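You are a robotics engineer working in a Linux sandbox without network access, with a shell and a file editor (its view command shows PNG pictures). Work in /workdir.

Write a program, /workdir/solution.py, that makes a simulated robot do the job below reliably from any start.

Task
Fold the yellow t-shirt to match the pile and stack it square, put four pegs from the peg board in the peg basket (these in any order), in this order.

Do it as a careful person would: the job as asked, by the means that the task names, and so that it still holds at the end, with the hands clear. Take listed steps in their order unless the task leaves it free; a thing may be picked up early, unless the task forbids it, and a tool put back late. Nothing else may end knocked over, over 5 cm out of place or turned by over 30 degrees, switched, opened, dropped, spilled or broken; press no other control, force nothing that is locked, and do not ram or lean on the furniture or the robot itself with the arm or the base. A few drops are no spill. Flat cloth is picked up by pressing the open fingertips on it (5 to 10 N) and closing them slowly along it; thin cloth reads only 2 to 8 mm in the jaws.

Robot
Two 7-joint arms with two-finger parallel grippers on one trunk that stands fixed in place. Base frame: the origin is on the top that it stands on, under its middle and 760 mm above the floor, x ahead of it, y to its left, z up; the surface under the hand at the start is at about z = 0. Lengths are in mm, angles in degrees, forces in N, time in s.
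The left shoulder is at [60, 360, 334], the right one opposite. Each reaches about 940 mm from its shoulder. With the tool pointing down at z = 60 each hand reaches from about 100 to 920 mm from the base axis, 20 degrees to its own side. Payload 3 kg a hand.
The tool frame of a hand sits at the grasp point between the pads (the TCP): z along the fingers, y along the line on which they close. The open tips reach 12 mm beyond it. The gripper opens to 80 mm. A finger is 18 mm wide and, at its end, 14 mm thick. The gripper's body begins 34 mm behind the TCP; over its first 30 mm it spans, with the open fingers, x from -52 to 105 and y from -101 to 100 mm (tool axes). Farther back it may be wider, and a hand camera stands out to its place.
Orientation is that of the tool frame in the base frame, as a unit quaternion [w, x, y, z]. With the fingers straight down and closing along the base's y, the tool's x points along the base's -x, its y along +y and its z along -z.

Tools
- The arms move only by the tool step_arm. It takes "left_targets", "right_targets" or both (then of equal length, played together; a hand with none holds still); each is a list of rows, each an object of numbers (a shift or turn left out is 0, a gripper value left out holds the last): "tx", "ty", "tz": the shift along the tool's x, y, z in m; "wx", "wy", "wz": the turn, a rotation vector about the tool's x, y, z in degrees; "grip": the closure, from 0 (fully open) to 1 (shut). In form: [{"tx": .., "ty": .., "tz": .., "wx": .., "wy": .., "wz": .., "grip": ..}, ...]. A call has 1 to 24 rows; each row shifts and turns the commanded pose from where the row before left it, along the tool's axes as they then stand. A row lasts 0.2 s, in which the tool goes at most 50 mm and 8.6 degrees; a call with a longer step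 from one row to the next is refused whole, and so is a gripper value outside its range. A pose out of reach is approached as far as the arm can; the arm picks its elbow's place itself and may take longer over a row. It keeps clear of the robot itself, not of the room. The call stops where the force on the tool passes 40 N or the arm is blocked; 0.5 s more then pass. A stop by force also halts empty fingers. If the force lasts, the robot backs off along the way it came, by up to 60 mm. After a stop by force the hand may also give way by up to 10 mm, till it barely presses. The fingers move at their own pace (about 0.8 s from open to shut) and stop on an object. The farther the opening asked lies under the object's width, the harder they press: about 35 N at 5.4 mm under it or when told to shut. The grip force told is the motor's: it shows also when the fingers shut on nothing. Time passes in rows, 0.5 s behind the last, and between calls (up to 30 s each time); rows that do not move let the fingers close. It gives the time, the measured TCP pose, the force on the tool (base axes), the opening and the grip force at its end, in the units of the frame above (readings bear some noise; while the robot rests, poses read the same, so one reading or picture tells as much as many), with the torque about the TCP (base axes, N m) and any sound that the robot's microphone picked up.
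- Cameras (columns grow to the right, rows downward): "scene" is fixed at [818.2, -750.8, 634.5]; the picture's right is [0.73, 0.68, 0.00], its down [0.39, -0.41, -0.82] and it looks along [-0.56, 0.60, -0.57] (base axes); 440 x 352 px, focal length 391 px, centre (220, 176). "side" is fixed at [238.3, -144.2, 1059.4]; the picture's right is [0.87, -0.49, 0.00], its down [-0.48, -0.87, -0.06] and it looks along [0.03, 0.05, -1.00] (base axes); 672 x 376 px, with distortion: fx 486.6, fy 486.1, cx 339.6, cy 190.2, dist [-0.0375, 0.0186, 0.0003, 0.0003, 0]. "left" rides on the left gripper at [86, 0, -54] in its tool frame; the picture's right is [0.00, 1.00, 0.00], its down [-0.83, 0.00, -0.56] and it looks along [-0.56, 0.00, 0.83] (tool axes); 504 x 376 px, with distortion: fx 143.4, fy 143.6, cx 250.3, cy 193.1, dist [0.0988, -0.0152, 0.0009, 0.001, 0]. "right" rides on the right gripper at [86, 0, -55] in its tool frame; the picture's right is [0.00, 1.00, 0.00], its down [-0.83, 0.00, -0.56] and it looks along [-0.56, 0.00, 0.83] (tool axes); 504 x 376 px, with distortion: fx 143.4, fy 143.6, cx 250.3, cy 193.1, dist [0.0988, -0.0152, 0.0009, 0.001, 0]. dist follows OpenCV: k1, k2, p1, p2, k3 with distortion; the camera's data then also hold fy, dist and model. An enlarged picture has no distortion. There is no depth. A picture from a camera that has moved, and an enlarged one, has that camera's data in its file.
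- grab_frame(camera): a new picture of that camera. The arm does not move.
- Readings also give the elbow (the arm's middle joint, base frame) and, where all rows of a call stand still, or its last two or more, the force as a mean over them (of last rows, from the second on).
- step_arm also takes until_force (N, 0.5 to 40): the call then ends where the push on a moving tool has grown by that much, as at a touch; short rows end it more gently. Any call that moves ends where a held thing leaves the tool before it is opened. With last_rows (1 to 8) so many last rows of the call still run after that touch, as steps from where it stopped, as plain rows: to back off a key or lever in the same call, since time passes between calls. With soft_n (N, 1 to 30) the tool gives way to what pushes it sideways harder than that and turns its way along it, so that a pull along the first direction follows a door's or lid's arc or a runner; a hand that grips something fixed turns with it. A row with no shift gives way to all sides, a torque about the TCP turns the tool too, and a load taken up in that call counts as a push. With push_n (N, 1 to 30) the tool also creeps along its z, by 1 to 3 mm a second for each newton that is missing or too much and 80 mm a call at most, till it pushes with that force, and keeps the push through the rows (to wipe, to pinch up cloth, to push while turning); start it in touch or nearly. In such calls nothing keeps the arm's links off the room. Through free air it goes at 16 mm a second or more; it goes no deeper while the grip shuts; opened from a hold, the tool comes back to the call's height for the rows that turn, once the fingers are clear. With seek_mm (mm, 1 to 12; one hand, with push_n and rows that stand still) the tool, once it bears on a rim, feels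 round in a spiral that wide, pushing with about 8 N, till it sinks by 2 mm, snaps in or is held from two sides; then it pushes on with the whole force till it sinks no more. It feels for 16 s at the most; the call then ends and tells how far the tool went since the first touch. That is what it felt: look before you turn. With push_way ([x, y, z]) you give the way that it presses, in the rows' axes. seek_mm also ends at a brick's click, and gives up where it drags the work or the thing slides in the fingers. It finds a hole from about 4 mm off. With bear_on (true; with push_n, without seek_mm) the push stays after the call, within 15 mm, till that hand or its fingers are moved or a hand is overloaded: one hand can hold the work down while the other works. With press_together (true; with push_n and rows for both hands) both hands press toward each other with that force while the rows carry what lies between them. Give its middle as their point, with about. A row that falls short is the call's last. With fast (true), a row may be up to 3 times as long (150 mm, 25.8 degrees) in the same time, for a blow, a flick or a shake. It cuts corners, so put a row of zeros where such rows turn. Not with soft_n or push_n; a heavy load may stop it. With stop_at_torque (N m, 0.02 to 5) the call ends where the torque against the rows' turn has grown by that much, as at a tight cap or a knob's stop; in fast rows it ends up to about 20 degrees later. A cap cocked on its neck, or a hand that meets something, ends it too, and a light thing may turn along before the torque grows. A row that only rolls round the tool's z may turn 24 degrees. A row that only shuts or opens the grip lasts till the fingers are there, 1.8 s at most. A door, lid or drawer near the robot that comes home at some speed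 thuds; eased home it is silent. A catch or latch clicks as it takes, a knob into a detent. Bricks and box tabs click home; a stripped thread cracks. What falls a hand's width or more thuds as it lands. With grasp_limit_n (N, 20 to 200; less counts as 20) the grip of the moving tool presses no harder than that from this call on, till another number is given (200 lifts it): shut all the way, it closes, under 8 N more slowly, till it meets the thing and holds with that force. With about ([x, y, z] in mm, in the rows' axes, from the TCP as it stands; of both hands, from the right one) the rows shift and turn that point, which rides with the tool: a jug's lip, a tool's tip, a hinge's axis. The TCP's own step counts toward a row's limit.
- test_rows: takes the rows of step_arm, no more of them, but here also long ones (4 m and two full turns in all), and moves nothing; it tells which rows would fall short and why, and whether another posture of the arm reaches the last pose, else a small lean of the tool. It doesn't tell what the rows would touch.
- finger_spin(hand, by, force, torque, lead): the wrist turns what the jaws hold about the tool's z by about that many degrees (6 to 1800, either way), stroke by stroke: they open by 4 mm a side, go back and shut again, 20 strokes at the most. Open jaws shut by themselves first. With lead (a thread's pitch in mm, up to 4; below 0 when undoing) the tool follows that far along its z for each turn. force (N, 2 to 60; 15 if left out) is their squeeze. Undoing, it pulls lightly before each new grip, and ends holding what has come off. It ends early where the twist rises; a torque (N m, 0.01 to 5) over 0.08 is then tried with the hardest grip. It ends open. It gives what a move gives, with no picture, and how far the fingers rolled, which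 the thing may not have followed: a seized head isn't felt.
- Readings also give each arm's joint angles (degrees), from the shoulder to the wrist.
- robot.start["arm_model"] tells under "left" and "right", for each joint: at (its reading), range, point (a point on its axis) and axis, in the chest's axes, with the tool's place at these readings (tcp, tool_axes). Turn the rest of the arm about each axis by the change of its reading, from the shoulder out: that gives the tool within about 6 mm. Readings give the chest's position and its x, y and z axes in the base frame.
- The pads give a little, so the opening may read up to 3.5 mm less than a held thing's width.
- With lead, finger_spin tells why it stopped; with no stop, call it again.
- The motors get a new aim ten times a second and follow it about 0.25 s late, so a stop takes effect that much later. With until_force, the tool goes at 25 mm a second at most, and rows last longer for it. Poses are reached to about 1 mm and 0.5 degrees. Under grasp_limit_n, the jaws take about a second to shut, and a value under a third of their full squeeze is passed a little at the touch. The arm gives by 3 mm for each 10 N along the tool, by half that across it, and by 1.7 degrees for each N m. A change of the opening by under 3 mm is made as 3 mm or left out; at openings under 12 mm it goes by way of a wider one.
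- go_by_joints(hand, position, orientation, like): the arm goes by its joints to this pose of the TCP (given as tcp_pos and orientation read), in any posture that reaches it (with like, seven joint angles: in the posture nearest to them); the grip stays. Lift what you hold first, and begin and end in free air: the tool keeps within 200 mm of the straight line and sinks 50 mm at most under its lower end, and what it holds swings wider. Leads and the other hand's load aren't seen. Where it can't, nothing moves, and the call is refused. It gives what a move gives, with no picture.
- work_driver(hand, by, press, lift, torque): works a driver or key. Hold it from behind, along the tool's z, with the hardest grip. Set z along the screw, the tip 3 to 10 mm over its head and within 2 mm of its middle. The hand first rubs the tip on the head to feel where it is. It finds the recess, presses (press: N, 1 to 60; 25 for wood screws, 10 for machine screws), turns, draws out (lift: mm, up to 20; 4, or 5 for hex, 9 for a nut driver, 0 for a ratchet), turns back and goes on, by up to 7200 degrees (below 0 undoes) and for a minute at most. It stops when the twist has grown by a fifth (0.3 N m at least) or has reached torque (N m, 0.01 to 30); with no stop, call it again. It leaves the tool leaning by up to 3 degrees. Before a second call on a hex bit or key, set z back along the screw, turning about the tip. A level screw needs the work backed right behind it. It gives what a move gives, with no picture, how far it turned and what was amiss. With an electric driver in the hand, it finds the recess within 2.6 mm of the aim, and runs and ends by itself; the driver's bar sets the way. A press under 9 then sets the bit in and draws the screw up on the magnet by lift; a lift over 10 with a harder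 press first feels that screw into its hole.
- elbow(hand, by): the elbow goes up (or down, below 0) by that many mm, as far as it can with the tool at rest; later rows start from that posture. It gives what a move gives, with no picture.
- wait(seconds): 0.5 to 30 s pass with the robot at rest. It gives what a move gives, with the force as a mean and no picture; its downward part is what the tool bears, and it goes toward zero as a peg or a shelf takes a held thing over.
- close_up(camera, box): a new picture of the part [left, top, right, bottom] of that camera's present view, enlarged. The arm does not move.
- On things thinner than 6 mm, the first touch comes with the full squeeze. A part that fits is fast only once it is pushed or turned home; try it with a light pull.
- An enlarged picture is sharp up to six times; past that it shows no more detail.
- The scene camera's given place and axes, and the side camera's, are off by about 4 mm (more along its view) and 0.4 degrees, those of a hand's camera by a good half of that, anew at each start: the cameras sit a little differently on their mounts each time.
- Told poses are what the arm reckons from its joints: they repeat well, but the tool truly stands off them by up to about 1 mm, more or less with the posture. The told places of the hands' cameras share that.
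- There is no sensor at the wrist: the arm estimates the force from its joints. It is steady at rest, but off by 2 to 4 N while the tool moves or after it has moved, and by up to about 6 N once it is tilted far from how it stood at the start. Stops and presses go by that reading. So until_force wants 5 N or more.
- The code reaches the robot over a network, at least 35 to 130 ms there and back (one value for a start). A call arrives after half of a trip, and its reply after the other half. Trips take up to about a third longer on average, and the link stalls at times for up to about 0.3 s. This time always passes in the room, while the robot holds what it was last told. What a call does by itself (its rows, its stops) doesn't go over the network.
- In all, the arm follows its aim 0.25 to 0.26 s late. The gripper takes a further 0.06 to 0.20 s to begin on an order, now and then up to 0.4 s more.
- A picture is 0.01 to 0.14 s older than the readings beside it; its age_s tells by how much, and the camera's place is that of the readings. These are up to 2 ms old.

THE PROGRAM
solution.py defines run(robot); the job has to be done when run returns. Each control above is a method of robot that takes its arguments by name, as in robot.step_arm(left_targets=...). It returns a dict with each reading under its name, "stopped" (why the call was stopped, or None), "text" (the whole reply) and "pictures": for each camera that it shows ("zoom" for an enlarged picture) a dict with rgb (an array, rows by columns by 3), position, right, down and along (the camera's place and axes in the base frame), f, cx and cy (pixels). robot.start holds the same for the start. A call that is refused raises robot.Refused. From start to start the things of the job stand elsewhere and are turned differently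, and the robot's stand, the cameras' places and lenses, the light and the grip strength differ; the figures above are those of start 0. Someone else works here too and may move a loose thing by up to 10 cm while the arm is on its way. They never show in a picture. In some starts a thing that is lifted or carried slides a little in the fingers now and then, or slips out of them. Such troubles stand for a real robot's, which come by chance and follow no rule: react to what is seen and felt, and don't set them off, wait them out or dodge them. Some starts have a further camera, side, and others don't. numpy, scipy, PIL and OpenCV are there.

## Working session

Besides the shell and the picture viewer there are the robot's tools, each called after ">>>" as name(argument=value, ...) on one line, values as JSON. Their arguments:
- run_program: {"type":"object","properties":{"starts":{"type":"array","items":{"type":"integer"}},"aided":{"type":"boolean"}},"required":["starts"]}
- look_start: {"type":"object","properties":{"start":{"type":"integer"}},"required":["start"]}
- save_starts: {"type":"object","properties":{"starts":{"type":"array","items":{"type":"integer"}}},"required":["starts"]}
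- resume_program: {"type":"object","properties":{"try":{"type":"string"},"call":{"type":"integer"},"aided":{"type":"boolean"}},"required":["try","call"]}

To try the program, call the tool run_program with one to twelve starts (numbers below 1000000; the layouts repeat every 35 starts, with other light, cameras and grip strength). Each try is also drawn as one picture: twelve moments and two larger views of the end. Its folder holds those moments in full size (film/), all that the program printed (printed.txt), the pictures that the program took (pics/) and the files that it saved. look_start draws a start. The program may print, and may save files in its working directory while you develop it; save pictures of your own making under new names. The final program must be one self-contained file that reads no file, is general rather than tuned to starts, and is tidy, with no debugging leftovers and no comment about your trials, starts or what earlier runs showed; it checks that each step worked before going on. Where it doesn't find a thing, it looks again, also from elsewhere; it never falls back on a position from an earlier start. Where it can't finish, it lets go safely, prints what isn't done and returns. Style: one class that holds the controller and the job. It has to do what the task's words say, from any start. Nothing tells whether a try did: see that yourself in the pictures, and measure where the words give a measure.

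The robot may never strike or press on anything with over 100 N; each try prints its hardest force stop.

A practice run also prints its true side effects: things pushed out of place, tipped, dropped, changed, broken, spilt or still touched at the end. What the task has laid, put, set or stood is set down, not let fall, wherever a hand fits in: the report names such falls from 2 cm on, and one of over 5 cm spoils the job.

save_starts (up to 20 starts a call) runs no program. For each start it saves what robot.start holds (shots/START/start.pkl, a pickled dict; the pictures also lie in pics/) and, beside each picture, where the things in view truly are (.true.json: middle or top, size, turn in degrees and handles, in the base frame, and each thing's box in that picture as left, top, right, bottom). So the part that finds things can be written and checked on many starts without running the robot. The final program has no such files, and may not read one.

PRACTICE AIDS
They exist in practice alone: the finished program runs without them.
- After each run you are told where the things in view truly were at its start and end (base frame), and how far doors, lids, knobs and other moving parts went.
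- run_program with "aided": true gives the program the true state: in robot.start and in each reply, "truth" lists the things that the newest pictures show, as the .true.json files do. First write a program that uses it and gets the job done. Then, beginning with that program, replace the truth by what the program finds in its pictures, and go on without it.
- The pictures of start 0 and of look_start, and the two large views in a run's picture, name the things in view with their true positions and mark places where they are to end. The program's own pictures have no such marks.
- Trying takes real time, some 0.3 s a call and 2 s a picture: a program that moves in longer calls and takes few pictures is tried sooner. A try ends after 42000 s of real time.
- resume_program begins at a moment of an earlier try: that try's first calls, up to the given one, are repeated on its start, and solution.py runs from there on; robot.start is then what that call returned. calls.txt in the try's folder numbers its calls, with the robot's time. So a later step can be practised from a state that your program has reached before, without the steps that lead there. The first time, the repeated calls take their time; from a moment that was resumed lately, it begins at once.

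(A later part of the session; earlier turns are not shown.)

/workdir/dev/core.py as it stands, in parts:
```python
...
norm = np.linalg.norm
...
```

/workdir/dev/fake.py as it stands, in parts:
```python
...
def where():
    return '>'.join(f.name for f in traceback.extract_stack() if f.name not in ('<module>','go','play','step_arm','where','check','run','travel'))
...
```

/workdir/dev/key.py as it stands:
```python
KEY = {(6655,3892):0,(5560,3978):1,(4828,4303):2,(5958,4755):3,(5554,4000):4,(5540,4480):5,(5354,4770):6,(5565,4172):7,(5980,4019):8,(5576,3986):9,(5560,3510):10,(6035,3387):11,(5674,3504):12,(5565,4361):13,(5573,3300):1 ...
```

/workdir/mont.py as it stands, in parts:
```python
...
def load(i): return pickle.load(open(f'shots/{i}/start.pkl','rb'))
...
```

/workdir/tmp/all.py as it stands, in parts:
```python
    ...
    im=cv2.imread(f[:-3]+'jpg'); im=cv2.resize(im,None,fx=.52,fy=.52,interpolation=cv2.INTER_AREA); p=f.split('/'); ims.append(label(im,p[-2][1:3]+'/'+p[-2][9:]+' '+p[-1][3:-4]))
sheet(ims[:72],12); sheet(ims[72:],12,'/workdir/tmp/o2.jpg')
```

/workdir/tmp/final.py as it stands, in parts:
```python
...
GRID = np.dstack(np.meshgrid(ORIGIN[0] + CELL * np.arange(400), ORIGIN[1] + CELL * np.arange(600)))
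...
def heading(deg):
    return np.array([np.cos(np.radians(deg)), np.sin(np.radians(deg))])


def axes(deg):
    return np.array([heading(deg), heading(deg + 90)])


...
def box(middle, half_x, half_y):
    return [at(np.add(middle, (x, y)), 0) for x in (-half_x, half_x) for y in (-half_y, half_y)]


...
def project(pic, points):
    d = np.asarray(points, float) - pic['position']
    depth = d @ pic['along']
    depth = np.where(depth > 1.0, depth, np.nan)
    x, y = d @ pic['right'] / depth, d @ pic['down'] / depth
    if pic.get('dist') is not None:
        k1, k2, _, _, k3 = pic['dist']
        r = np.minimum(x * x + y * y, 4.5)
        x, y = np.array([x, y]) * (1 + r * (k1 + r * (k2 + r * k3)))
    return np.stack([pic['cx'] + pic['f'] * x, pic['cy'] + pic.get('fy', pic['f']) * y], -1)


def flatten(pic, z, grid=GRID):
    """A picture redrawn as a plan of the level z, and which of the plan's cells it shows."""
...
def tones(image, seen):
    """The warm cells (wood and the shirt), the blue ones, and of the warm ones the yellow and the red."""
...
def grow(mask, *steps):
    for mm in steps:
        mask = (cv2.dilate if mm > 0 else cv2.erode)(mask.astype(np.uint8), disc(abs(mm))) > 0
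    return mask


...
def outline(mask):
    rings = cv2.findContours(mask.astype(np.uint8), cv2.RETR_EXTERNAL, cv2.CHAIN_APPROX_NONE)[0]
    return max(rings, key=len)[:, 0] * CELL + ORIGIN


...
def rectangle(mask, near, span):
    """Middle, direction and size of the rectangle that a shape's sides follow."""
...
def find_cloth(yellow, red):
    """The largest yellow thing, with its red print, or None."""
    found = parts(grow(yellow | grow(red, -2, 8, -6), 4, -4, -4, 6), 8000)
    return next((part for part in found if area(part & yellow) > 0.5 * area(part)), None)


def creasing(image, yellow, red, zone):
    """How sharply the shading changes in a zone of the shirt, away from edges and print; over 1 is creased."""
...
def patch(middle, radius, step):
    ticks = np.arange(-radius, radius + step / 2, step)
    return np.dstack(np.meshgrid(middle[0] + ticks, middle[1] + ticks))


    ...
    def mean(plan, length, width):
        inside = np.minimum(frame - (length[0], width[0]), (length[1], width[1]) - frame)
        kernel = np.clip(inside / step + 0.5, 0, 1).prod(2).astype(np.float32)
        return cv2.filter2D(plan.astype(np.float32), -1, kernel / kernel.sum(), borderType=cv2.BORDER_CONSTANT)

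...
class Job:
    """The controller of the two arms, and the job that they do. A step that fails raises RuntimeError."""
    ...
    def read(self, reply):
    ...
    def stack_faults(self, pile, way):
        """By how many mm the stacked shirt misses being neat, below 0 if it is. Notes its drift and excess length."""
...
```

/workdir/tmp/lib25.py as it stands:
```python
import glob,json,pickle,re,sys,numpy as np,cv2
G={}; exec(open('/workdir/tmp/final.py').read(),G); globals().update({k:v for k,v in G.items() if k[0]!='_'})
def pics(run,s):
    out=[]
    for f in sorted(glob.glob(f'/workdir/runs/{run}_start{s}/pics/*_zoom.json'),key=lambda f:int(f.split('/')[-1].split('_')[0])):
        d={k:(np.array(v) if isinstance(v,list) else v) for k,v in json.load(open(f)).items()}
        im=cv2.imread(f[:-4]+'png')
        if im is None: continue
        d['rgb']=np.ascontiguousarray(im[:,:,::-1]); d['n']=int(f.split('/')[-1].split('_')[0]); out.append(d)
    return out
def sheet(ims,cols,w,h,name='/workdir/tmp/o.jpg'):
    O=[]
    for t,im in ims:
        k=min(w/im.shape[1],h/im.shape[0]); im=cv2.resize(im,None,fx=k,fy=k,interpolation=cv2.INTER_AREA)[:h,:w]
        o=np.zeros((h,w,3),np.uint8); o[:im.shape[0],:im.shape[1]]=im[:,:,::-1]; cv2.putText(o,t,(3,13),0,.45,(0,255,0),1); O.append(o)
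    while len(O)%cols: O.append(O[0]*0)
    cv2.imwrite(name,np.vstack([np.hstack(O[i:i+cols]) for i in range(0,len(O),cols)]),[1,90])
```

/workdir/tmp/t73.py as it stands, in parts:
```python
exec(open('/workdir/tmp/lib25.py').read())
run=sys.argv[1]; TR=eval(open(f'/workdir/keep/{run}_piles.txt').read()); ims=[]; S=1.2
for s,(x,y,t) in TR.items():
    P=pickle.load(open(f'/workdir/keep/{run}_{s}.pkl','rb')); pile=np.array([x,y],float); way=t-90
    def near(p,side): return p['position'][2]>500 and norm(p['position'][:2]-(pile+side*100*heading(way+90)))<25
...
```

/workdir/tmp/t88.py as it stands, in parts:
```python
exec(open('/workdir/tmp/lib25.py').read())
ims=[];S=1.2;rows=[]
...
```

>>> run_program(starts=[147,148,149,150,151,152,153,154,155,156,157,158])

```text
start 147: the program ran to its end; ended at 1852 s after 832 calls; force stops 0; side effects: none; picture: runs/032_start147/film.png
truly, at the start (base frame, mm): yellow t-shirt middle [376.0, -44.0, 30.0], its own corners (two of the hem, then the upper outer ends) [[392.0, -7.0, 1.0], [395.0, -59.0, 1.0], [396.0, -157.0, 1.0], [317.0, -4.0, 1.0]], the middle of its top edge [390.0, -63.0, 46.0], 20% lying open; peg middle [357.0, -351.0, 18.0], turned 85.0 degrees; peg basket top [516.0, -412.0, 5.0], turned 90.0 degrees; peg middle [403.0, -352.0, 18.0], turned 92.0 degrees; peg middle [262.0, -387.0, 18.0], turned -90.0 degrees; peg middle [311.0, -349.0, 18.0], turned 90.0 degrees; peg basket middle [516.0, -412.0, 25.0], turned 90.0 degrees; peg board middle [334.0, -350.0, 5.0], turned 88.0 degrees
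truly, at the end (base frame, mm): yellow t-shirt middle [447.0, 294.0, 67.0], its own corners (two of the hem, then the upper outer ends) [[336.0, 290.0, 57.0], [392.0, 359.0, 56.0], [403.0, 369.0, 75.0], [399.0, 276.0, 65.0]], the middle of its top edge [339.0, 329.0, 53.0], 26% lying open; peg middle [542.0, -418.0, 13.0], turned 90.0 degrees; peg basket top [519.0, -413.0, 5.0], turned 90.0 degrees; peg middle [500.0, -417.0, 13.0], turned 90.0 degrees; peg middle [519.0, -395.0, 29.0], turned 0.0 degrees; peg middle [520.0, -435.0, 29.0], turned 180.0 degrees; folded blue t-shirt middle [437.0, 296.0, 41.0], turned 64.0 degrees; folded white t-shirt middle [440.0, 296.0, 20.0], turned 62.0 degrees; peg board middle [334.0, -350.0, 5.0], turned 88.0 degrees; peg basket middle [519.0, -413.0, 25.0], turned 90.0 degrees; linen board middle [438.0, 298.0, 5.0], turned 63.0 degrees; wooden tea box lid middle [250.0, 614.0, 71.0], turned to -0.0 degrees (shut 0.0, open 105.0); wooden tea box middle [250.0, 615.0, 34.0], turned 0.0 degrees
truly, parts that move: wooden tea box lid turns from 0 (shut) to 105 (open) degrees: -0 at the start, -0 to -0 on the way, -0 at the end

start 148: the program ran to its end; ended at 1324 s after 636 calls; force stops 0; side effects: none; picture: runs/032_start148/film.png
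truly, at the start (base frame, mm): yellow t-shirt middle [386.0, -47.0, 30.0], its own corners (two of the hem, then the upper outer ends) [[315.0, -55.0, 2.0], [370.0, -49.0, 1.0], [422.0, -149.0, 1.0], [326.0, 28.0, 1.0]], the middle of its top edge [473.0, -74.0, 4.0], 20% lying open; peg middle [316.0, -388.0, 18.0], turned 90.0 degrees; peg basket top [540.0, -375.0, 5.0], turned 100.0 degrees; peg middle [270.0, -386.0, 18.0], turned 83.0 degrees; peg middle [407.0, -391.0, 18.0], turned 92.0 degrees; peg middle [361.0, -389.0, 18.0], turned 85.0 degrees; peg board middle [338.0, -388.0, 5.0], turned 88.0 degrees; peg basket middle [540.0, -375.0, 25.0], turned 100.0 degrees
truly, at the end (base frame, mm): yellow t-shirt middle [386.0, 322.0, 66.0], its own corners (two of the hem, then the upper outer ends) [[318.0, 299.0, 54.0], [336.0, 368.0, 59.0], [316.0, 351.0, 53.0], [351.0, 272.0, 76.0]], the middle of its top edge [263.0, 341.0, 40.0], 29% lying open; peg middle [563.0, -376.0, 13.0], turned 100.0 degrees; peg basket top [544.0, -376.0, 5.0], turned 100.0 degrees; peg middle [525.0, -383.0, 13.0], turned 100.0 degrees; peg middle [540.0, -357.0, 29.0], turned 10.0 degrees; peg middle [547.0, -394.0, 29.0], turned 10.0 degrees; folded blue t-shirt middle [382.0, 321.0, 41.0], turned 84.0 degrees; folded white t-shirt middle [381.0, 331.0, 20.0], turned 83.0 degrees; peg board middle [338.0, -388.0, 5.0], turned 88.0 degrees; linen board middle [382.0, 324.0, 5.0], turned 84.0 degrees; peg basket middle [544.0, -376.0, 25.0], turned 100.0 degrees; wooden tea box lid middle [250.0, 614.0, 71.0], turned to -0.0 degrees (shut 0.0, open 105.0); wooden tea box middle [250.0, 615.0, 34.0], turned 0.0 degrees
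truly, parts that move: wooden tea box lid turns from 0 (shut) to 105 (open) degrees: -0 at the start, -0 to -0 on the way, -0 at the end

start 149: the program ran to its end; ended at 1230 s after 602 calls; force stops 0; side effects: none; picture: runs/032_start149/film.png
truly, at the start (base frame, mm): yellow t-shirt middle [328.0, 24.0, 30.0], its own corners (two of the hem, then the upper outer ends) [[312.0, -13.0, 1.0], [309.0, 39.0, 1.0], [308.0, 137.0, 1.0], [387.0, -16.0, 1.0]], the middle of its top edge [314.0, 43.0, 46.0], 20% lying open; peg middle [356.0, -240.0, 18.0], turned 102.0 degrees; peg basket top [491.0, -280.0, 5.0], turned 97.0 degrees; peg middle [311.0, -247.0, 18.0], turned 95.0 degrees; peg middle [254.0, -325.0, 18.0], turned -172.0 degrees; peg middle [265.0, -253.0, 18.0], turned 100.0 degrees; peg basket middle [491.0, -280.0, 25.0], turned 97.0 degrees; peg board middle [288.0, -250.0, 5.0], turned 98.0 degrees
truly, at the end (base frame, mm): yellow t-shirt middle [318.0, 388.0, 67.0], its own corners (two of the hem, then the upper outer ends) [[252.0, 371.0, 54.0], [285.0, 440.0, 53.0], [276.0, 472.0, 53.0], [263.0, 355.0, 64.0]], the middle of its top edge [204.0, 433.0, 39.0], 27% lying open; peg middle [515.0, -285.0, 13.0], turned 96.0 degrees; peg basket top [492.0, -284.0, 5.0], turned 96.0 degrees; peg middle [474.0, -283.0, 13.0], turned 96.0 degrees; peg middle [489.0, -267.0, 29.0], turned 5.0 degrees; peg middle [494.0, -306.0, 29.0], turned -174.0 degrees; folded blue t-shirt middle [320.0, 387.0, 41.0], turned 73.0 degrees; folded white t-shirt middle [321.0, 393.0, 20.0], turned 72.0 degrees; linen board middle [321.0, 390.0, 5.0], turned 72.0 degrees; peg basket middle [492.0, -284.0, 25.0], turned 96.0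 degrees; peg board middle [288.0, -250.0, 5.0], turned 98.0 degrees
truly, parts that move: wooden tea box lid turns from 0 (shut) to 105 (open) degrees: -0 at the start, -0 to -0 on the way, -0 at the end

start 150: the program ran to its end; ended at 1784 s after 860 calls; force stops 1, the hardest at 40 N; side effects: none; picture: runs/032_start150/film.png
truly, at the start (base frame, mm): yellow t-shirt middle [376.0, 56.0, 30.0], its own corners (two of the hem, then the upper outer ends) [[392.0, 93.0, 1.0], [395.0, 41.0, 1.0], [396.0, -57.0, 1.0], [317.0, 96.0, 1.0]], the middle of its top edge [390.0, 37.0, 46.0], 20% lying open; peg middle [322.0, -299.0, 18.0], turned 87.0 degrees; peg basket top [542.0, -275.0, 5.0], turned 79.0 degrees; peg middle [409.0, -267.0, 18.0], turned 85.0 degrees; peg middle [279.0, -383.0, 8.0], turned -3.0 degrees; peg middle [368.0, -303.0, 18.0], turned 82.0 degrees; peg board middle [345.0, -301.0, 5.0], turned 85.0 degrees; peg basket middle [542.0, -275.0, 25.0], turned 79.0 degrees
truly, at the end (base frame, mm): yellow t-shirt middle [441.0, 373.0, 69.0], its own corners (two of the hem, then the upper outer ends) [[373.0, 347.0, 53.0], [380.0, 394.0, 56.0], [384.0, 443.0, 65.0], [391.0, 325.0, 64.0]], the middle of its top edge [316.0, 404.0, 52.0], 28% lying open; peg middle [565.0, -282.0, 13.0], turned 80.0 degrees; peg basket top [548.0, -274.0, 5.0], turned 80.0 degrees; peg middle [528.0, -271.0, 13.0], turned -100.0 degrees; peg middle [549.0, -255.0, 29.0], turned -10.0 degrees; peg middle [537.0, -295.0, 29.0], turned -10.0 degrees; folded blue t-shirt middle [429.0, 372.0, 41.0], turned 81.0 degrees; folded white t-shirt middle [428.0, 384.0, 20.0], turned 80.0 degrees; linen board middle [428.0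, 375.0, 5.0], turned 81.0 degrees; peg board middle [345.0, -301.0, 5.0], turned 85.0 degrees; peg basket middle [548.0, -274.0, 25.0], turned 80.0 degrees; wooden tea box lid middle [250.0, 714.0, 71.0], turned to -0.0 degrees (shut 0.0, open 105.0)
truly, parts that move: wooden tea box lid turns from 0 (shut) to 105 (open) degrees: -0 at the start, -0 to -0 on the way, -0 at the end

start 151: the program ran to its end; ended at 540 s after 272 calls; force stops 0; side effects: none; picture: runs/032_start151/film.png
truly, at the start (base frame, mm): yellow t-shirt middle [376.0, -44.0, 30.0], its own corners (two of the hem, then the upper outer ends) [[392.0, -7.0, 1.0], [395.0, -59.0, 1.0], [396.0, -157.0, 1.0], [317.0, -4.0, 1.0]], the middle of its top edge [390.0, -63.0, 46.0], 20% lying open; peg middle [275.0, -443.0, 18.0], turned -83.0 degrees; peg basket top [547.0, -405.0, 5.0], turned 87.0 degrees; peg middle [325.0, -408.0, 18.0], turned 103.0 degrees; peg middle [416.0, -390.0, 18.0], turned 105.0 degrees; peg middle [370.0, -399.0, 18.0], turned 98.0 degrees; peg board middle [348.0, -403.0, 5.0], turned 101.0 degrees; peg basket middle [547.0, -405.0, 25.0], turned 87.0 degrees
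truly, at the end (base frame, mm): yellow t-shirt middle [386.0, 276.0, 67.0], its own corners (two of the hem, then the upper outer ends) [[335.0, 183.0, 58.0], [316.0, 291.0, 60.0], [304.0, 257.0, 53.0], [391.0, 218.0, 65.0]], the middle of its top edge [288.0, 204.0, 44.0], 28% lying open; peg middle [570.0, -410.0, 13.0], turned 88.0 degrees; peg basket top [549.0, -405.0, 5.0], turned 87.0 degrees; peg middle [544.0, -423.0, 29.0], turned -5.0 degrees; peg middle [528.0, -405.0, 13.0], turned 88.0 degrees; peg middle [553.0, -386.0, 29.0], turned 177.0 degrees; folded blue t-shirt middle [384.0, 278.0, 41.0], turned 119.0 degrees; peg board middle [348.0, -403.0, 5.0], turned 101.0 degrees; folded white t-shirt middle [380.0, 285.0, 20.0], turned 118.0 degrees; linen board middle [382.0, 280.0, 5.0], turned 118.0 degrees; peg basket middle [549.0, -405.0, 25.0], turned 87.0 degrees; wooden tea box lid middle [250.0, 614.0, 71.0], turned to -0.0 degrees (shut 0.0, open 105.0); wooden tea box middle [250.0, 615.0, 34.0], turned 0.0 degrees
truly, parts that move: wooden tea box lid turns from 0 (shut) to 105 (open) degrees: -0 at the start, -0 to -0 on the way, -0 at the end

start 152: the program ran to its end; ended at 1424 s after 674 calls; force stops 1, the hardest at 52 N; side effects: none; picture: runs/032_start152/film.png
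truly, at the start (base frame, mm): yellow t-shirt middle [378.0, -75.0, 30.0], its own corners (two of the hem, then the upper outer ends) [[362.0, -113.0, 1.0], [359.0, -61.0, 1.0], [358.0, 37.0, 1.0], [437.0, -116.0, 1.0]], the middle of its top edge [364.0, -57.0, 46.0], 20% lying open; peg middle [307.0, -376.0, 18.0], turned 100.0 degrees; peg basket top [535.0, -404.0, 5.0], turned 85.0 degrees; peg middle [353.0, -370.0, 18.0], turned 95.0 degrees; peg middle [250.0, -355.0, 18.0], turned -103.0 degrees; peg middle [399.0, -364.0, 18.0], turned 102.0 degrees; peg board middle [330.0, -373.0, 5.0], turned 98.0 degrees; peg basket middle [535.0, -404.0, 25.0], turned 85.0 degrees
truly, at the end (base frame, mm): yellow t-shirt middle [383.0, 283.0, 68.0], its own corners (two of the hem, then the upper outer ends) [[293.0, 257.0, 57.0], [329.0, 355.0, 56.0], [382.0, 381.0, 73.0], [337.0, 247.0, 77.0]], the middle of its top edge [280.0, 341.0, 47.0], 27% lying open; peg middle [551.0, -412.0, 13.0], turned 83.0 degrees; peg basket top [536.0, -405.0, 5.0], turned 84.0 degrees; peg middle [512.0, -405.0, 13.0], turned 83.0 degrees; peg middle [537.0, -386.0, 29.0], turned -6.0 degrees; peg middle [530.0, -426.0, 29.0], turned 175.0 degrees; folded blue t-shirt middle [382.0, 282.0, 41.0], turned 66.0 degrees; folded white t-shirt middle [384.0, 282.0, 20.0], turned 64.0 degrees; peg board middle [330.0, -373.0, 5.0], turned 98.0 degrees; peg basket middle [536.0, -405.0, 25.0], turned 84.0 degrees; linen board middle [380.0, 282.0, 5.0], turned 66.0 degrees; wooden tea box lid middle [250.0, 614.0, 71.0], turned to -0.0 degrees (shut 0.0, open 105.0); wooden tea box middle [250.0, 615.0, 34.0], turned 0.0 degrees
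truly, parts that move: wooden tea box lid turns from 0 (shut) to 105 (open) degrees: -0 at the start, -0 to -0 on the way, -0 at the end

start 153: the program ran to its end; ended at 1260 s after 578 calls; force stops 0; side effects: none; picture: runs/032_start153/film.png
truly, at the start (base frame, mm): yellow t-shirt middle [376.0, -44.0, 30.0], its own corners (two of the hem, then the upper outer ends) [[392.0, -7.0, 1.0], [395.0, -59.0, 1.0], [396.0, -157.0, 1.0], [317.0, -4.0, 1.0]], the middle of its top edge [390.0, -63.0, 46.0], 20% lying open; peg middle [359.0, -381.0, 18.0], turned 88.0 degrees; peg basket top [517.0, -360.0, 5.0], turned 86.0 degrees; peg middle [248.0, -353.0, 18.0], turned -42.0 degrees; peg middle [313.0, -382.0, 18.0], turned 93.0 degrees; peg middle [405.0, -381.0, 18.0], turned 95.0 degrees; peg board middle [336.0, -382.0, 5.0], turned 91.0 degrees; peg basket middle [517.0, -360.0, 25.0], turned 86.0 degrees
truly, at the end (base frame, mm): yellow t-shirt middle [439.0, 281.0, 68.0], its own corners (two of the hem, then the upper outer ends) [[367.0, 289.0, 58.0], [406.0, 356.0, 62.0], [393.0, 333.0, 55.0], [382.0, 256.0, 64.0]], the middle of its top edge [340.0, 352.0, 53.0], 27% lying open; peg middle [538.0, -366.0, 13.0], turned 86.0 degrees; peg basket top [520.0, -362.0, 5.0], turned 86.0 degrees; peg middle [500.0, -363.0, 13.0], turned 86.0 degrees; peg middle [521.0, -344.0, 29.0], turned 175.0 degrees; peg middle [518.0, -384.0, 29.0], turned -6.0 degrees; folded blue t-shirt middle [424.0, 292.0, 41.0], turned 60.0 degrees; folded white t-shirt middle [428.0, 293.0, 20.0], turned 59.0 degrees; peg board middle [336.0, -382.0, 5.0], turned 91.0 degrees; peg basket middle [520.0, -362.0, 25.0], turned 86.0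 degrees; linen board middle [426.0, 294.0, 5.0], turned 60.0 degrees; wooden tea box lid middle [250.0, 614.0, 71.0], turned to -0.0 degrees (shut 0.0, open 105.0); wooden tea box middle [250.0, 615.0, 34.0], turned 0.0 degrees
truly, parts that move: wooden tea box lid turns from 0 (shut) to 105 (open) degrees: -0 at the start, -0 to -0 on the way, -0 at the end

start 154: the program ran to its end; ended at 1027 s after 517 calls; force stops 0; side effects: none; picture: runs/032_start154/film.png
truly, at the start (base frame, mm): yellow t-shirt middle [378.0, -75.0, 30.0], its own corners (two of the hem, then the upper outer ends) [[362.0, -113.0, 1.0], [359.0, -61.0, 1.0], [358.0, 37.0, 1.0], [437.0, -116.0, 1.0]], the middle of its top edge [364.0, -57.0, 46.0], 20% lying open; peg middle [417.0, -448.0, 18.0], turned -68.0 degrees; peg basket top [534.0, -418.0, 5.0], turned 95.0 degrees; peg middle [276.0, -417.0, 18.0], turned 95.0 degrees; peg middle [321.0, -409.0, 18.0], turned 102.0 degrees; peg middle [367.0, -401.0, 18.0], turned 97.0 degrees; peg basket middle [534.0, -418.0, 25.0], turned 95.0 degrees; peg board middle [344.0, -405.0, 5.0], turned 100.0 degrees; folded blue t-shirt middle [401.0, 284.0, 41.0], turned 84.0 degrees; folded white t-shirt middle [400.0, 294.0, 20.0], turned 83.0 degrees; linen board middle [401.0, 286.0, 5.0], turned 83.0 degrees
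truly, at the end (base frame, mm): yellow t-shirt middle [404.0, 278.0, 65.0], its own corners (two of the hem, then the upper outer ends) [[344.0, 198.0, 54.0], [344.0, 331.0, 57.0], [369.0, 344.0, 69.0], [348.0, 217.0, 61.0]], the middle of its top edge [280.0, 292.0, 37.0], 31% lying open; peg middle [557.0, -417.0, 13.0], turned -86.0 degrees; peg basket top [538.0, -418.0, 5.0], turned 95.0 degrees; peg middle [518.0, -423.0, 13.0], turned 94.0 degrees; peg middle [530.0, -401.0, 29.0], turned 4.0 degrees; peg middle [539.0, -440.0, 29.0], turned 4.0 degrees; folded blue t-shirt middle [401.0, 284.0, 41.0], turned 84.0 degrees; peg board middle [344.0, -405.0, 5.0], turned 100.0 degrees; folded white t-shirt middle [400.0, 294.0, 20.0], turned 83.0 degrees; peg basket middle [538.0, -418.0, 25.0], turned 95.0 degrees; linen board middle [401.0, 286.0, 5.0], turned 83.0 degrees; wooden tea box lid middle [250.0, 614.0, 71.0], turned to -0.0 degrees (shut 0.0, open 105.0); wooden tea box middle [250.0, 615.0, 34.0], turned 0.0 degrees
truly, parts that move: wooden tea box lid turns from 0 (shut) to 105 (open) degrees: -0 at the start, -0 to -0 on the way, -0 at the end

start 155: the program ran to its end; ended at 1414 s after 662 calls; force stops 0; side effects: none; picture: runs/032_start155/film.png
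truly, at the start (base frame, mm): yellow t-shirt middle [368.0, -22.0, 30.0], its own corners (two of the hem, then the upper outer ends) [[439.0, -15.0, 2.0], [384.0, -21.0, 1.0], [332.0, 79.0, 1.0], [428.0, -98.0, 1.0]], the middle of its top edge [281.0, 4.0, 4.0], 20% lying open; peg middle [381.0, -391.0, 18.0], turned 0.0 degrees; peg basket top [533.0, -360.0, 5.0], turned 89.0 degrees; peg middle [278.0, -372.0, 18.0], turned -99.0 degrees; peg middle [366.0, -325.0, 18.0], turned 87.0 degrees; peg middle [320.0, -324.0, 18.0], turned 92.0 degrees; peg basket middle [533.0, -360.0, 25.0], turned 89.0 degrees; peg board middle [343.0, -325.0, 5.0], turned 90.0 degrees
truly, at the end (base frame, mm): yellow t-shirt middle [423.0, 332.0, 69.0], its own corners (two of the hem, then the upper outer ends) [[347.0, 325.0, 53.0], [382.0, 411.0, 55.0], [357.0, 338.0, 66.0], [355.0, 331.0, 60.0]], the middle of its top edge [310.0, 367.0, 38.0], 28% lying open; peg middle [553.0, -364.0, 13.0], turned 88.0 degrees; peg basket top [535.0, -360.0, 5.0], turned 89.0 degrees; peg middle [514.0, -363.0, 13.0], turned 90.0 degrees; peg middle [534.0, -340.0, 29.0], turned -3.0 degrees; peg middle [533.0, -379.0, 29.0], turned 180.0 degrees; folded blue t-shirt middle [426.0, 332.0, 41.0], turned 73.0 degrees; folded white t-shirt middle [427.0, 338.0, 20.0], turned 71.0 degrees; linen board middle [426.0, 335.0, 5.0], turned 72.0 degrees; peg board middle [343.0, -325.0, 5.0], turned 90.0 degrees; peg basket middle [535.0, -360.0, 25.0], turned 89.0 degrees; wooden tea box lid middle [250.0, 664.0, 71.0], turned to -0.0 degrees (shut 0.0, open 105.0); wooden tea box middle [250.0, 665.0, 34.0], turned 0.0 degrees
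truly, parts that move: wooden tea box lid turns from 0 (shut) to 105 (open) degrees: -0 at the start, -0 to -0 on the way, -0 at the end

start 156: the program ran to its end; ended at 1288 s after 620 calls; force stops 0; side effects: none; picture: runs/032_start156/film.png
truly, at the start (base frame, mm): yellow t-shirt middle [386.0, -47.0, 30.0], its own corners (two of the hem, then the upper outer ends) [[315.0, -55.0, 2.0], [370.0, -49.0, 1.0], [422.0, -149.0, 1.0], [326.0, 28.0, 1.0]], the middle of its top edge [473.0, -74.0, 4.0], 20% lying open; peg middle [249.0, -383.0, 18.0], turned -41.0 degrees; peg basket top [526.0, -424.0, 5.0], turned 81.0 degrees; peg middle [313.0, -368.0, 18.0], turned 97.0 degrees; peg middle [419.0, -392.0, 18.0], turned 79.0 degrees; peg middle [358.0, -364.0, 18.0], turned 92.0 degrees; peg board middle [335.0, -366.0, 5.0], turned 95.0 degrees; peg basket middle [526.0, -424.0, 25.0], turned 81.0 degrees
truly, at the end (base frame, mm): yellow t-shirt middle [373.0, 275.0, 68.0], its own corners (two of the hem, then the upper outer ends) [[303.0, 254.0, 54.0], [333.0, 327.0, 57.0], [346.0, 375.0, 51.0], [293.0, 240.0, 58.0]], the middle of its top edge [250.0, 311.0, 38.0], 28% lying open; peg middle [545.0, -429.0, 13.0], turned 82.0 degrees; peg basket top [527.0, -425.0, 5.0], turned 82.0 degrees; peg middle [504.0, -425.0, 13.0], turned 82.0 degrees; peg middle [530.0, -404.0, 29.0], turned -10.0 degrees; peg middle [525.0, -444.0, 29.0], turned 172.0 degrees; folded blue t-shirt middle [364.0, 274.0, 41.0], turned 78.0 degrees; peg board middle [335.0, -366.0, 5.0], turned 95.0 degrees; folded white t-shirt middle [364.0, 284.0, 20.0], turned 77.0 degrees; peg basket middle [527.0, -425.0, 25.0], turned 82.0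 degrees; linen board middle [364.0, 277.0, 5.0], turned 78.0 degrees; wooden tea box lid middle [250.0, 614.0, 71.0], turned to -0.0 degrees (shut 0.0, open 105.0); wooden tea box middle [250.0, 615.0, 34.0], turned 0.0 degrees
truly, parts that move: wooden tea box lid turns from 0 (shut) to 105 (open) degrees: -0 at the start, -0 to -0 on the way, -0 at the end

start 157: the program ran to its end; ended at 749 s after 372 calls; force stops 0; side effects: none; picture: runs/032_start157/film.png
truly, at the start (base frame, mm): yellow t-shirt middle [376.0, 6.0, 30.0], its own corners (two of the hem, then the upper outer ends) [[392.0, 43.0, 1.0], [395.0, -9.0, 1.0], [396.0, -107.0, 1.0], [317.0, 46.0, 1.0]], the middle of its top edge [390.0, -13.0, 46.0], 20% lying open; peg middle [359.0, -338.0, 18.0], turned 89.0 degrees; peg basket top [523.0, -361.0, 5.0], turned 87.0 degrees; peg middle [413.0, -315.0, 18.0], turned 102.0 degrees; peg middle [267.0, -341.0, 18.0], turned 87.0 degrees; peg middle [313.0, -340.0, 18.0], turned 94.0 degrees; peg board middle [336.0, -339.0, 5.0], turned 92.0 degrees; peg basket middle [523.0, -361.0, 25.0], turned 87.0 degrees
truly, at the end (base frame, mm): yellow t-shirt middle [365.0, 378.0, 67.0], its own corners (two of the hem, then the upper outer ends) [[286.0, 327.0, 64.0], [279.0, 402.0, 62.0], [313.0, 390.0, 61.0], [365.0, 334.0, 73.0]], the middle of its top edge [254.0, 337.0, 48.0], 26% lying open; peg middle [542.0, -364.0, 13.0], turned 87.0 degrees; peg basket top [524.0, -361.0, 5.0], turned 87.0 degrees; peg middle [501.0, -361.0, 13.0], turned 87.0 degrees; peg middle [524.0, -341.0, 29.0], turned -3.0 degrees; peg middle [521.0, -381.0, 29.0], turned -4.0 degrees; folded blue t-shirt middle [364.0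, 386.0, 41.0], turned 100.0 degrees; folded white t-shirt middle [359.0, 385.0, 20.0], turned 99.0 degrees; linen board middle [363.0, 389.0, 5.0], turned 99.0 degrees; peg board middle [337.0, -340.0, 5.0], turned 92.0 degrees; peg basket middle [524.0, -361.0, 25.0], turned 87.0 degrees; wooden tea box lid middle [250.0, 664.0, 71.0], turned to -0.0 degrees (shut 0.0, open 105.0); wooden tea box middle [250.0, 665.0, 34.0], turned 0.0 degrees
truly, parts that move: wooden tea box lid turns from 0 (shut) to 105 (open) degrees: -0 at the start, -0 to -0 on the way, -0 at the end

start 158: the program ran to its end; ended at 844 s after 418 calls; force stops 1, the hardest at 40 N; side effects: none; picture: runs/032_start158/film.png
truly, at the start (base frame, mm): yellow t-shirt middle [368.0, -72.0, 30.0], its own corners (two of the hem, then the upper outer ends) [[439.0, -65.0, 2.0], [384.0, -71.0, 1.0], [332.0, 29.0, 1.0], [428.0, -148.0, 1.0]], the middle of its top edge [281.0, -46.0, 4.0], 20% lying open; peg middle [318.0, -367.0, 18.0], turned 85.0 degrees; peg basket top [536.0, -387.0, 5.0], turned 89.0 degrees; peg middle [247.0, -355.0, 17.0], turned -119.0 degrees; peg middle [409.0, -377.0, 18.0], turned 87.0 degrees; peg middle [364.0, -372.0, 18.0], turned 80.0 degrees; peg basket middle [536.0, -387.0, 25.0], turned 89.0 degrees; peg board middle [341.0, -369.0, 5.0], turned 83.0 degrees
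truly, at the end (base frame, mm): yellow t-shirt middle [399.0, 326.0, 67.0], its own corners (two of the hem, then the upper outer ends) [[301.0, 307.0, 64.0], [325.0, 401.0, 56.0], [345.0, 392.0, 74.0], [368.0, 298.0, 62.0]], the middle of its top edge [284.0, 340.0, 53.0], 27% lying open; peg middle [562.0, -390.0, 13.0], turned 88.0 degrees; peg basket top [540.0, -388.0, 5.0], turned 89.0 degrees; peg middle [522.0, -388.0, 13.0], turned 88.0 degrees; peg middle [541.0, -371.0, 29.0], turned 1.0 degrees; peg middle [541.0, -412.0, 29.0], turned 180.0 degrees; folded blue t-shirt middle [387.0, 327.0, 41.0], turned 76.0 degrees; folded white t-shirt middle [387.0, 335.0, 20.0], turned 75.0 degrees; peg board middle [341.0, -369.0, 5.0], turned 83.0 degrees; linen board middle [387.0, 329.0, 5.0], turned 76.0 degrees; peg basket middle [540.0, -388.0, 25.0], turned 89.0 degrees; wooden tea box lid middle [250.0, 614.0, 71.0], turned to -0.0 degrees (shut 0.0, open 105.0); wooden tea box middle [250.0, 615.0, 34.0], turned 0.0 degrees
truly, parts that move: wooden tea box lid turns from 0 (shut) to 105 (open) degrees: -0 at the start, -0 to -0 on the way, -0 at the end
```

```bash
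cd /workdir; cat runs/032_start*/printed.txt; python3 build.py final tmp/final.py >/dev/null; cmp tmp/final.py solution.py && echo same
echo "{147:(437,296,64),148:(382,321,84),149:(320,387,73),150:(429,372,81),151:(384,278,119),152:(382,282,66),153:(424,292,60),154:(401,284,84),155:(426,332,73),156:(364,274,78),157:(364,386,100),158:(387,327,76)}" > keep/032_piles.txt
cat > tmp/t89.py <<'E'
exec(open('/workdir/tmp/lib25.py').read())
import os
run=sys.argv[1]; TR=eval(open(f'/workdir/keep/{run}_piles.txt').read()); ims=[]; allims=[]; S=1.2; rows=[]
for s,(x,y,t) in TR.items():
    f=f'/workdir/keep/{run}_{s}.pkl'
    if not os.path.exists(f): pickle.dump(pics(run,s),open(f,'wb'))
    P=pickle.load(open(f,'rb')); pile=np.array([x,y],float); way=t-90
    def near(p,side): return p['position'][2]>500 and norm(p['position'][:2]-(pile+side*100*heading(way+90)))<25
    pairs=[(a,b) for a,b in zip(P,P[1:]) if near(a,1) and near(b,-1)]
    for i,(a,b) in enumerate(pairs):
        j=Job.__new__(Job); j.drift=j.trim=0; it=iter((a,b)); j.overhead=lambda *a: next(it); res=float(j.stack_faults(pile,way))
        V=[tones(*flatten(p,68))[1:] for p in (a,b)]
        blue,yellow,red=np.where((GRID-pile)@heading(way+90)>0,*V); c=find_cloth(yellow,red)
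        if c is None: print(s,i,'none'); continue
        cloth=grow(c,-2)
        m,d,size=rectangle(cloth,way,15); shape=m+np.array(box((0,0),*size/2))[:,:2]@axes(d)
        out=(abs((outline(cloth)-m)@axes(d).T)-size/2).max(0); L=(outline(cloth)-pile)@axes(way).T
        cr=np.mean([creasing(flatten(p,68)[0],*v[1:],(GRID-pile)@heading(way)>10) for p,v in zip((a,b),V)])
        E=lambda h:abs(abs((shape-pile)@axes(way).T)-h).max().round()
        print(s,i,'*' if i==len(pairs)-1 else ' ','%5.1f'%res,'size',size.round(),'off',((m-pile)@axes(way).T).round(),'turn',d-way,'edges',E((108,88)),E((114.5,94.5)),'out',out.round(),'hull',L.min(0).round(),L.max(0).round(),'cr %.2f'%cr)
        g=pile+patch((0,0),160,1/S)@axes(way); A,B=(flatten(p,68,g)[0].astype(np.uint8) for p in (a,b)); n=len(A)//2; im=np.ascontiguousarray(np.vstack([B[:n],A[n:]]))
        px=lambda p:tuple(int(x) for x in (np.array(p)+160)*S)
        cv2.rectangle(im,px((-108,-88)),px((108,88)),(255,255,255),1); allims.append((f'{s}/{i} {res:.0f}',im[::-1][20:-20]))
    ims.append((str(s),im[::-1]))
sheet(ims,4,385,385); sheet(allims,8,200,180,'/workdir/tmp/o2.jpg')
E
python3 tmp/t89.py 032
```

```text
same
147 0     1.7 size [214. 182.] off [12. -3.] turn -7.0 edges 25.0 31.0 out [12. 12.] hull [-108.  -95.] [129. 105.] cr 0.32
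147 1     2.2 size [204. 189.] off [18.  1.] turn 1.0 edges 25.0 32.0 out [11. 16.] hull [ -95. -100.] [124. 111.] cr 0.46
147 2     0.9 size [200. 166.] off [-11.   2.] turn 0.0 edges 19.0 25.0 out [8. 9.] hull [-119.  -90.] [92. 89.] cr 0.49
147 3    11.9 size [213. 177.] off [21. 10.] turn -7.5 edges 35.0 41.0 out [11. 19.] hull [-100.  -92.] [130. 109.] cr 0.34
147 4 *  -6.3 size [214. 167.] off [5. 2.] turn 3.5 edges 13.0 19.0 out [9. 5.] hull [-113.  -90.] [115.  91.] cr 0.42
148 0    -1.5 size [224. 183.] off [-4.  3.] turn -1.5 edges 10.0 9.0 out [ 6. 14.] hull [-120. -102.] [112. 103.] cr 0.60
148 1     3.3 size [210. 164.] off [-6.  2.] turn 1.5 edges 12.0 18.0 out [ 9. 18.] hull [-122.  -84.] [105. 102.] cr 0.49
148 2 *  -6.0 size [225. 175.] off [-7. 11.] turn -1.0 edges 14.0 20.0 out [7. 8.] hull [-126.  -78.] [110. 108.] cr 0.67
149 0 *  -4.8 size [222. 166.] off [-12.  -2.] turn -2.0 edges 18.0 19.0 out [9. 4.] hull [-132.  -89.] [103.  88.] cr 0.23
150 0     5.6 size [215. 178.] off [17. -1.] turn 6.5 edges 29.0 35.0 out [15. 15.] hull [-100.  -99.] [135.  95.] cr 0.75
150 1    11.1 size [220. 176.] off [ -5. -14.] turn 10.0 edges 34.0 41.0 out [7. 4.] hull [-133. -117.] [113.  91.] cr 0.47
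150 2     1.0 size [208. 185.] off [-6. -8.] turn 3.5 edges 18.0 23.0 out [10.  7.] hull [-120. -108.] [111.  91.] cr 1.05
150 3 *  -4.1 size [225. 173.] off [ 4. -3.] turn 2.5 edges 13.0 16.0 out [ 7. 11.] hull [-114.  -97.] [124.  91.] cr 0.46
151 0 *  -6.8 size [219. 179.] off [-7. -3.] turn 3.0 edges 13.0 16.0 out [8. 8.] hull [-127. -100.] [106.  93.] cr 0.43
152 0     9.4 size [206. 185.] off [ 8. -5.] turn 11.0 edges 32.0 39.0 out [14. 13.] hull [-111. -110.] [120.  94.] cr 0.78
152 1    -0.8 size [210. 183.] off [-9. -3.] turn 3.5 edges 18.0 24.0 out [ 6. 12.] hull [-119. -101.] [105.  96.] cr 0.96
152 2     0.7 size [232. 183.] off [-3. -3.] turn 0.0 edges 11.0 6.0 out [11.  6.] hull [-130.  -97.] [118.  94.] cr 0.86
152 3 *  -4.7 size [213. 179.] off [-8. -0.] turn 2.5 edges 14.0 20.0 out [ 5. 10.] hull [-119.  -99.] [104.  96.] cr 0.77
153 0     2.9 size [225. 184.] off [14.  8.] turn -0.5 edges 19.0 17.0 out [13. 18.] hull [-112.  -86.] [130. 118.] cr 0.58
153 1     1.6 size [199. 167.] off [-2.  3.] turn -4.0 edges 16.0 23.0 out [7. 5.] hull [-111.  -84.] [100.  93.] cr 0.74
153 2 *  -3.9 size [221. 171.] off [11. -1.] turn -2.5 edges 17.0 19.0 out [14.  5.] hull [-116.  -91.] [124.  91.] cr 0.67
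154 0     1.3 size [232. 181.] off [ 1. -5.] turn 3.0 edges 14.0 15.0 out [10. 10.] hull [-122. -101.] [125.  95.] cr 0.93
154 1 *  -3.5 size [225. 187.] off [ -4. -10.] turn 1.0 edges 18.0 13.0 out [ 7. 10.] hull [-124. -115.] [112.  92.] cr 0.37
155 0    16.6 size [216. 208.] off [-11.  -8.] turn -7.0 edges 36.0 31.0 out [ 8. 12.] hull [-126. -122.] [113. 109.] cr 1.02
155 1    -1.3 size [220. 169.] off [-4. -6.] turn 6.0 edges 22.0 28.0 out [6. 4.] hull [-125. -104.] [110.  89.] cr 0.43
155 2    -1.2 size [224. 178.] off [11. -8.] turn 4.5 edges 22.0 23.0 out [8. 7.] hull [-112. -107.] [129.  87.] cr 0.62
155 3 *  -4.8 size [209. 186.] off [-9.  0.] turn 0.5 edges 13.0 19.0 out [11.  5.] hull [-124.  -96.] [100.  99.] cr 0.71
156 0    -1.2 size [214. 178.] off [-9.  2.] turn -1.0 edges 12.0 18.0 out [ 9. 14.] hull [-126. -100.] [102.  97.] cr 0.41
156 1     5.9 size [229. 197.] off [1. 2.] turn 3.0 edges 18.0 11.0 out [13.  9.] hull [-124. -110.] [122. 104.] cr 0.58
156 2 *  -1.5 size [229. 167.] off [2. 5.] turn -0.5 edges 10.0 17.0 out [11. 13.] hull [-124.  -87.] [121. 102.] cr 0.34
157 0    -0.6 size [230. 184.] off [-3.  1.] turn 1.0 edges 12.0 5.0 out [7. 8.] hull [-125.  -96.] [118. 101.] cr 0.31
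157 1 *  -1.2 size [207. 169.] off [-9. -4.] turn 5.0 edges 22.0 28.0 out [3. 7.] hull [-120.  -98.] [101.  85.] cr 0.28
158 0     2.4 size [214. 178.] off [17.  5.] turn -4.5 edges 25.0 32.0 out [11. 12.] hull [-104.  -92.] [129. 106.] cr 0.67
158 1 *  -2.5 size [213. 178.] off [8. 4.] turn 7.0 edges 20.0 27.0 out [ 8. 13.] hull [-113.  -96.] [121. 101.] cr 0.66
```

View /workdir/tmp/o.jpg

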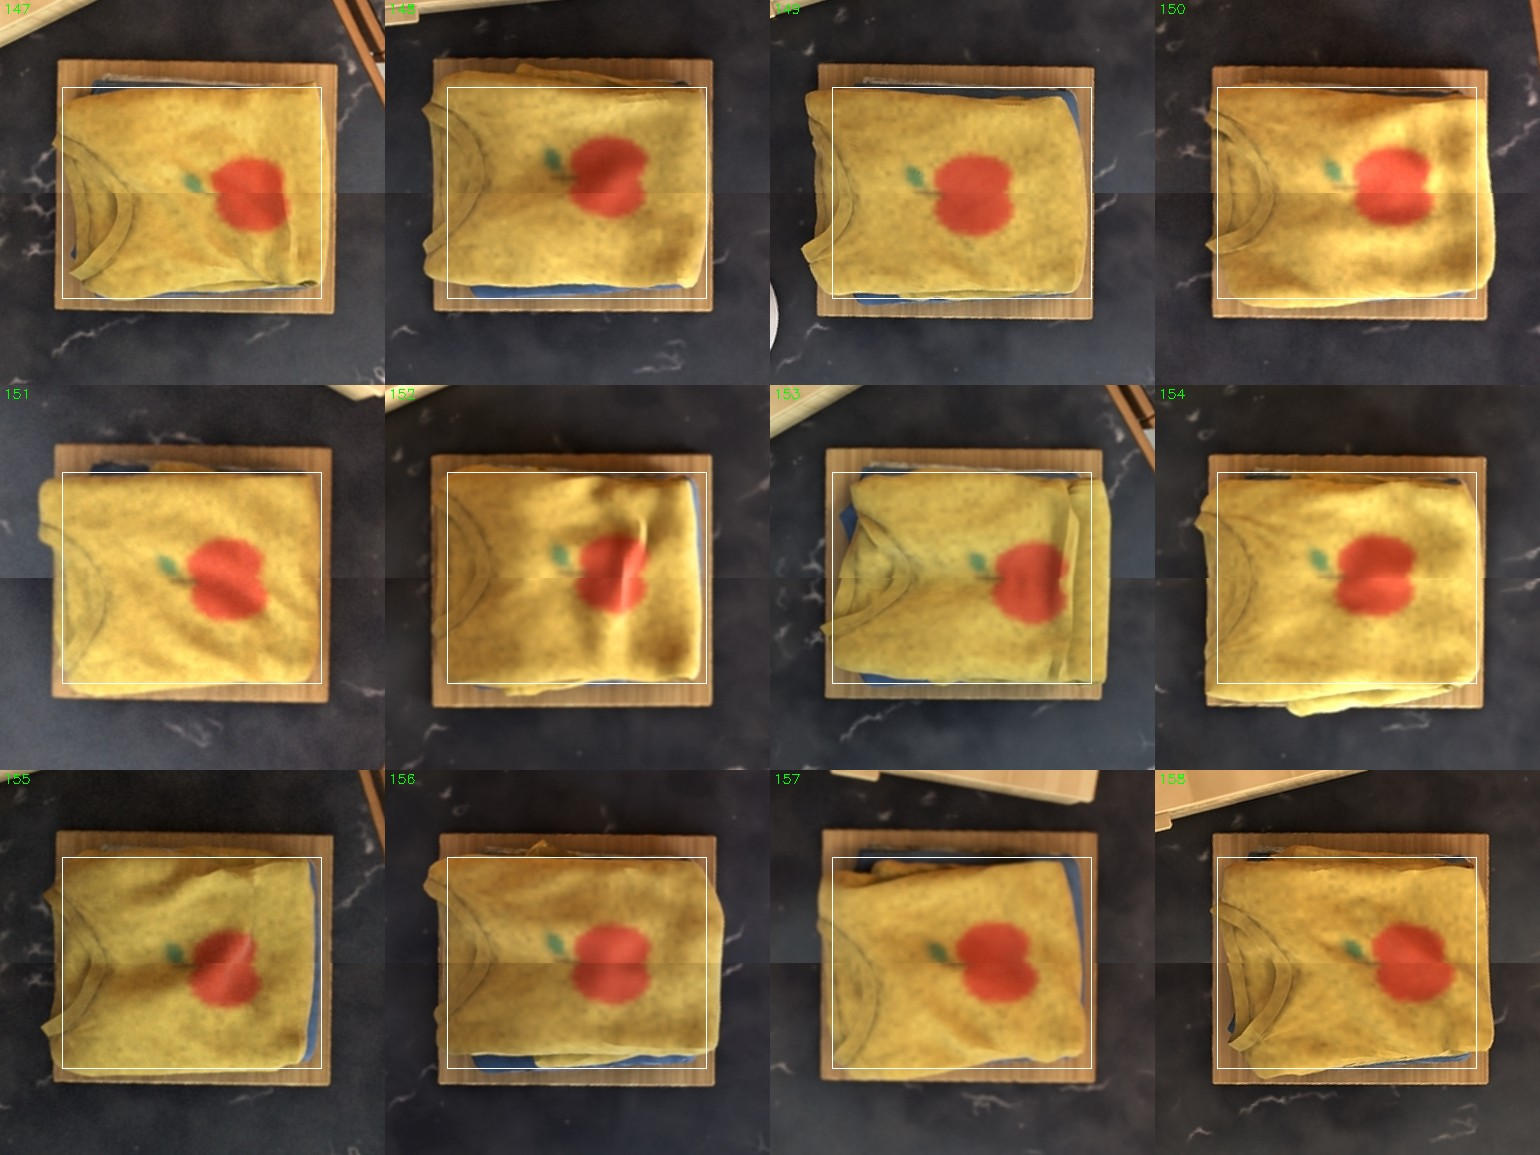

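```bash
cd /workdir; head -3 runs/032_start149/calls.txt; cat runs/032_start*/calls.txt | awk '{$1="";$2="";$3="";print}' | sort | uniq -c | sort -rn | head; python3 - <<'E'
exec(open('/workdir/tmp/lib25.py').read())
P=pickle.load(open('/workdir/keep/032_149.pkl','rb')); ims=[]
for p in P:
    if p['position'][2]>560 and abs(p['position'][1])<200:
        g=patch((420,20),330,3.3); ims.append((str(p['n']),np.ascontiguousarray(flatten(p,6,g)[0].astype(np.uint8)[::-1])))
sheet(ims,10,160,160); print(len(ims))
E
```

```text
1 1.8 s step_arm
2 1.9 s close_up
3 2.9 s step_arm
   5685    step_arm
   1112    close_up
    224    go_by_joints
43
```

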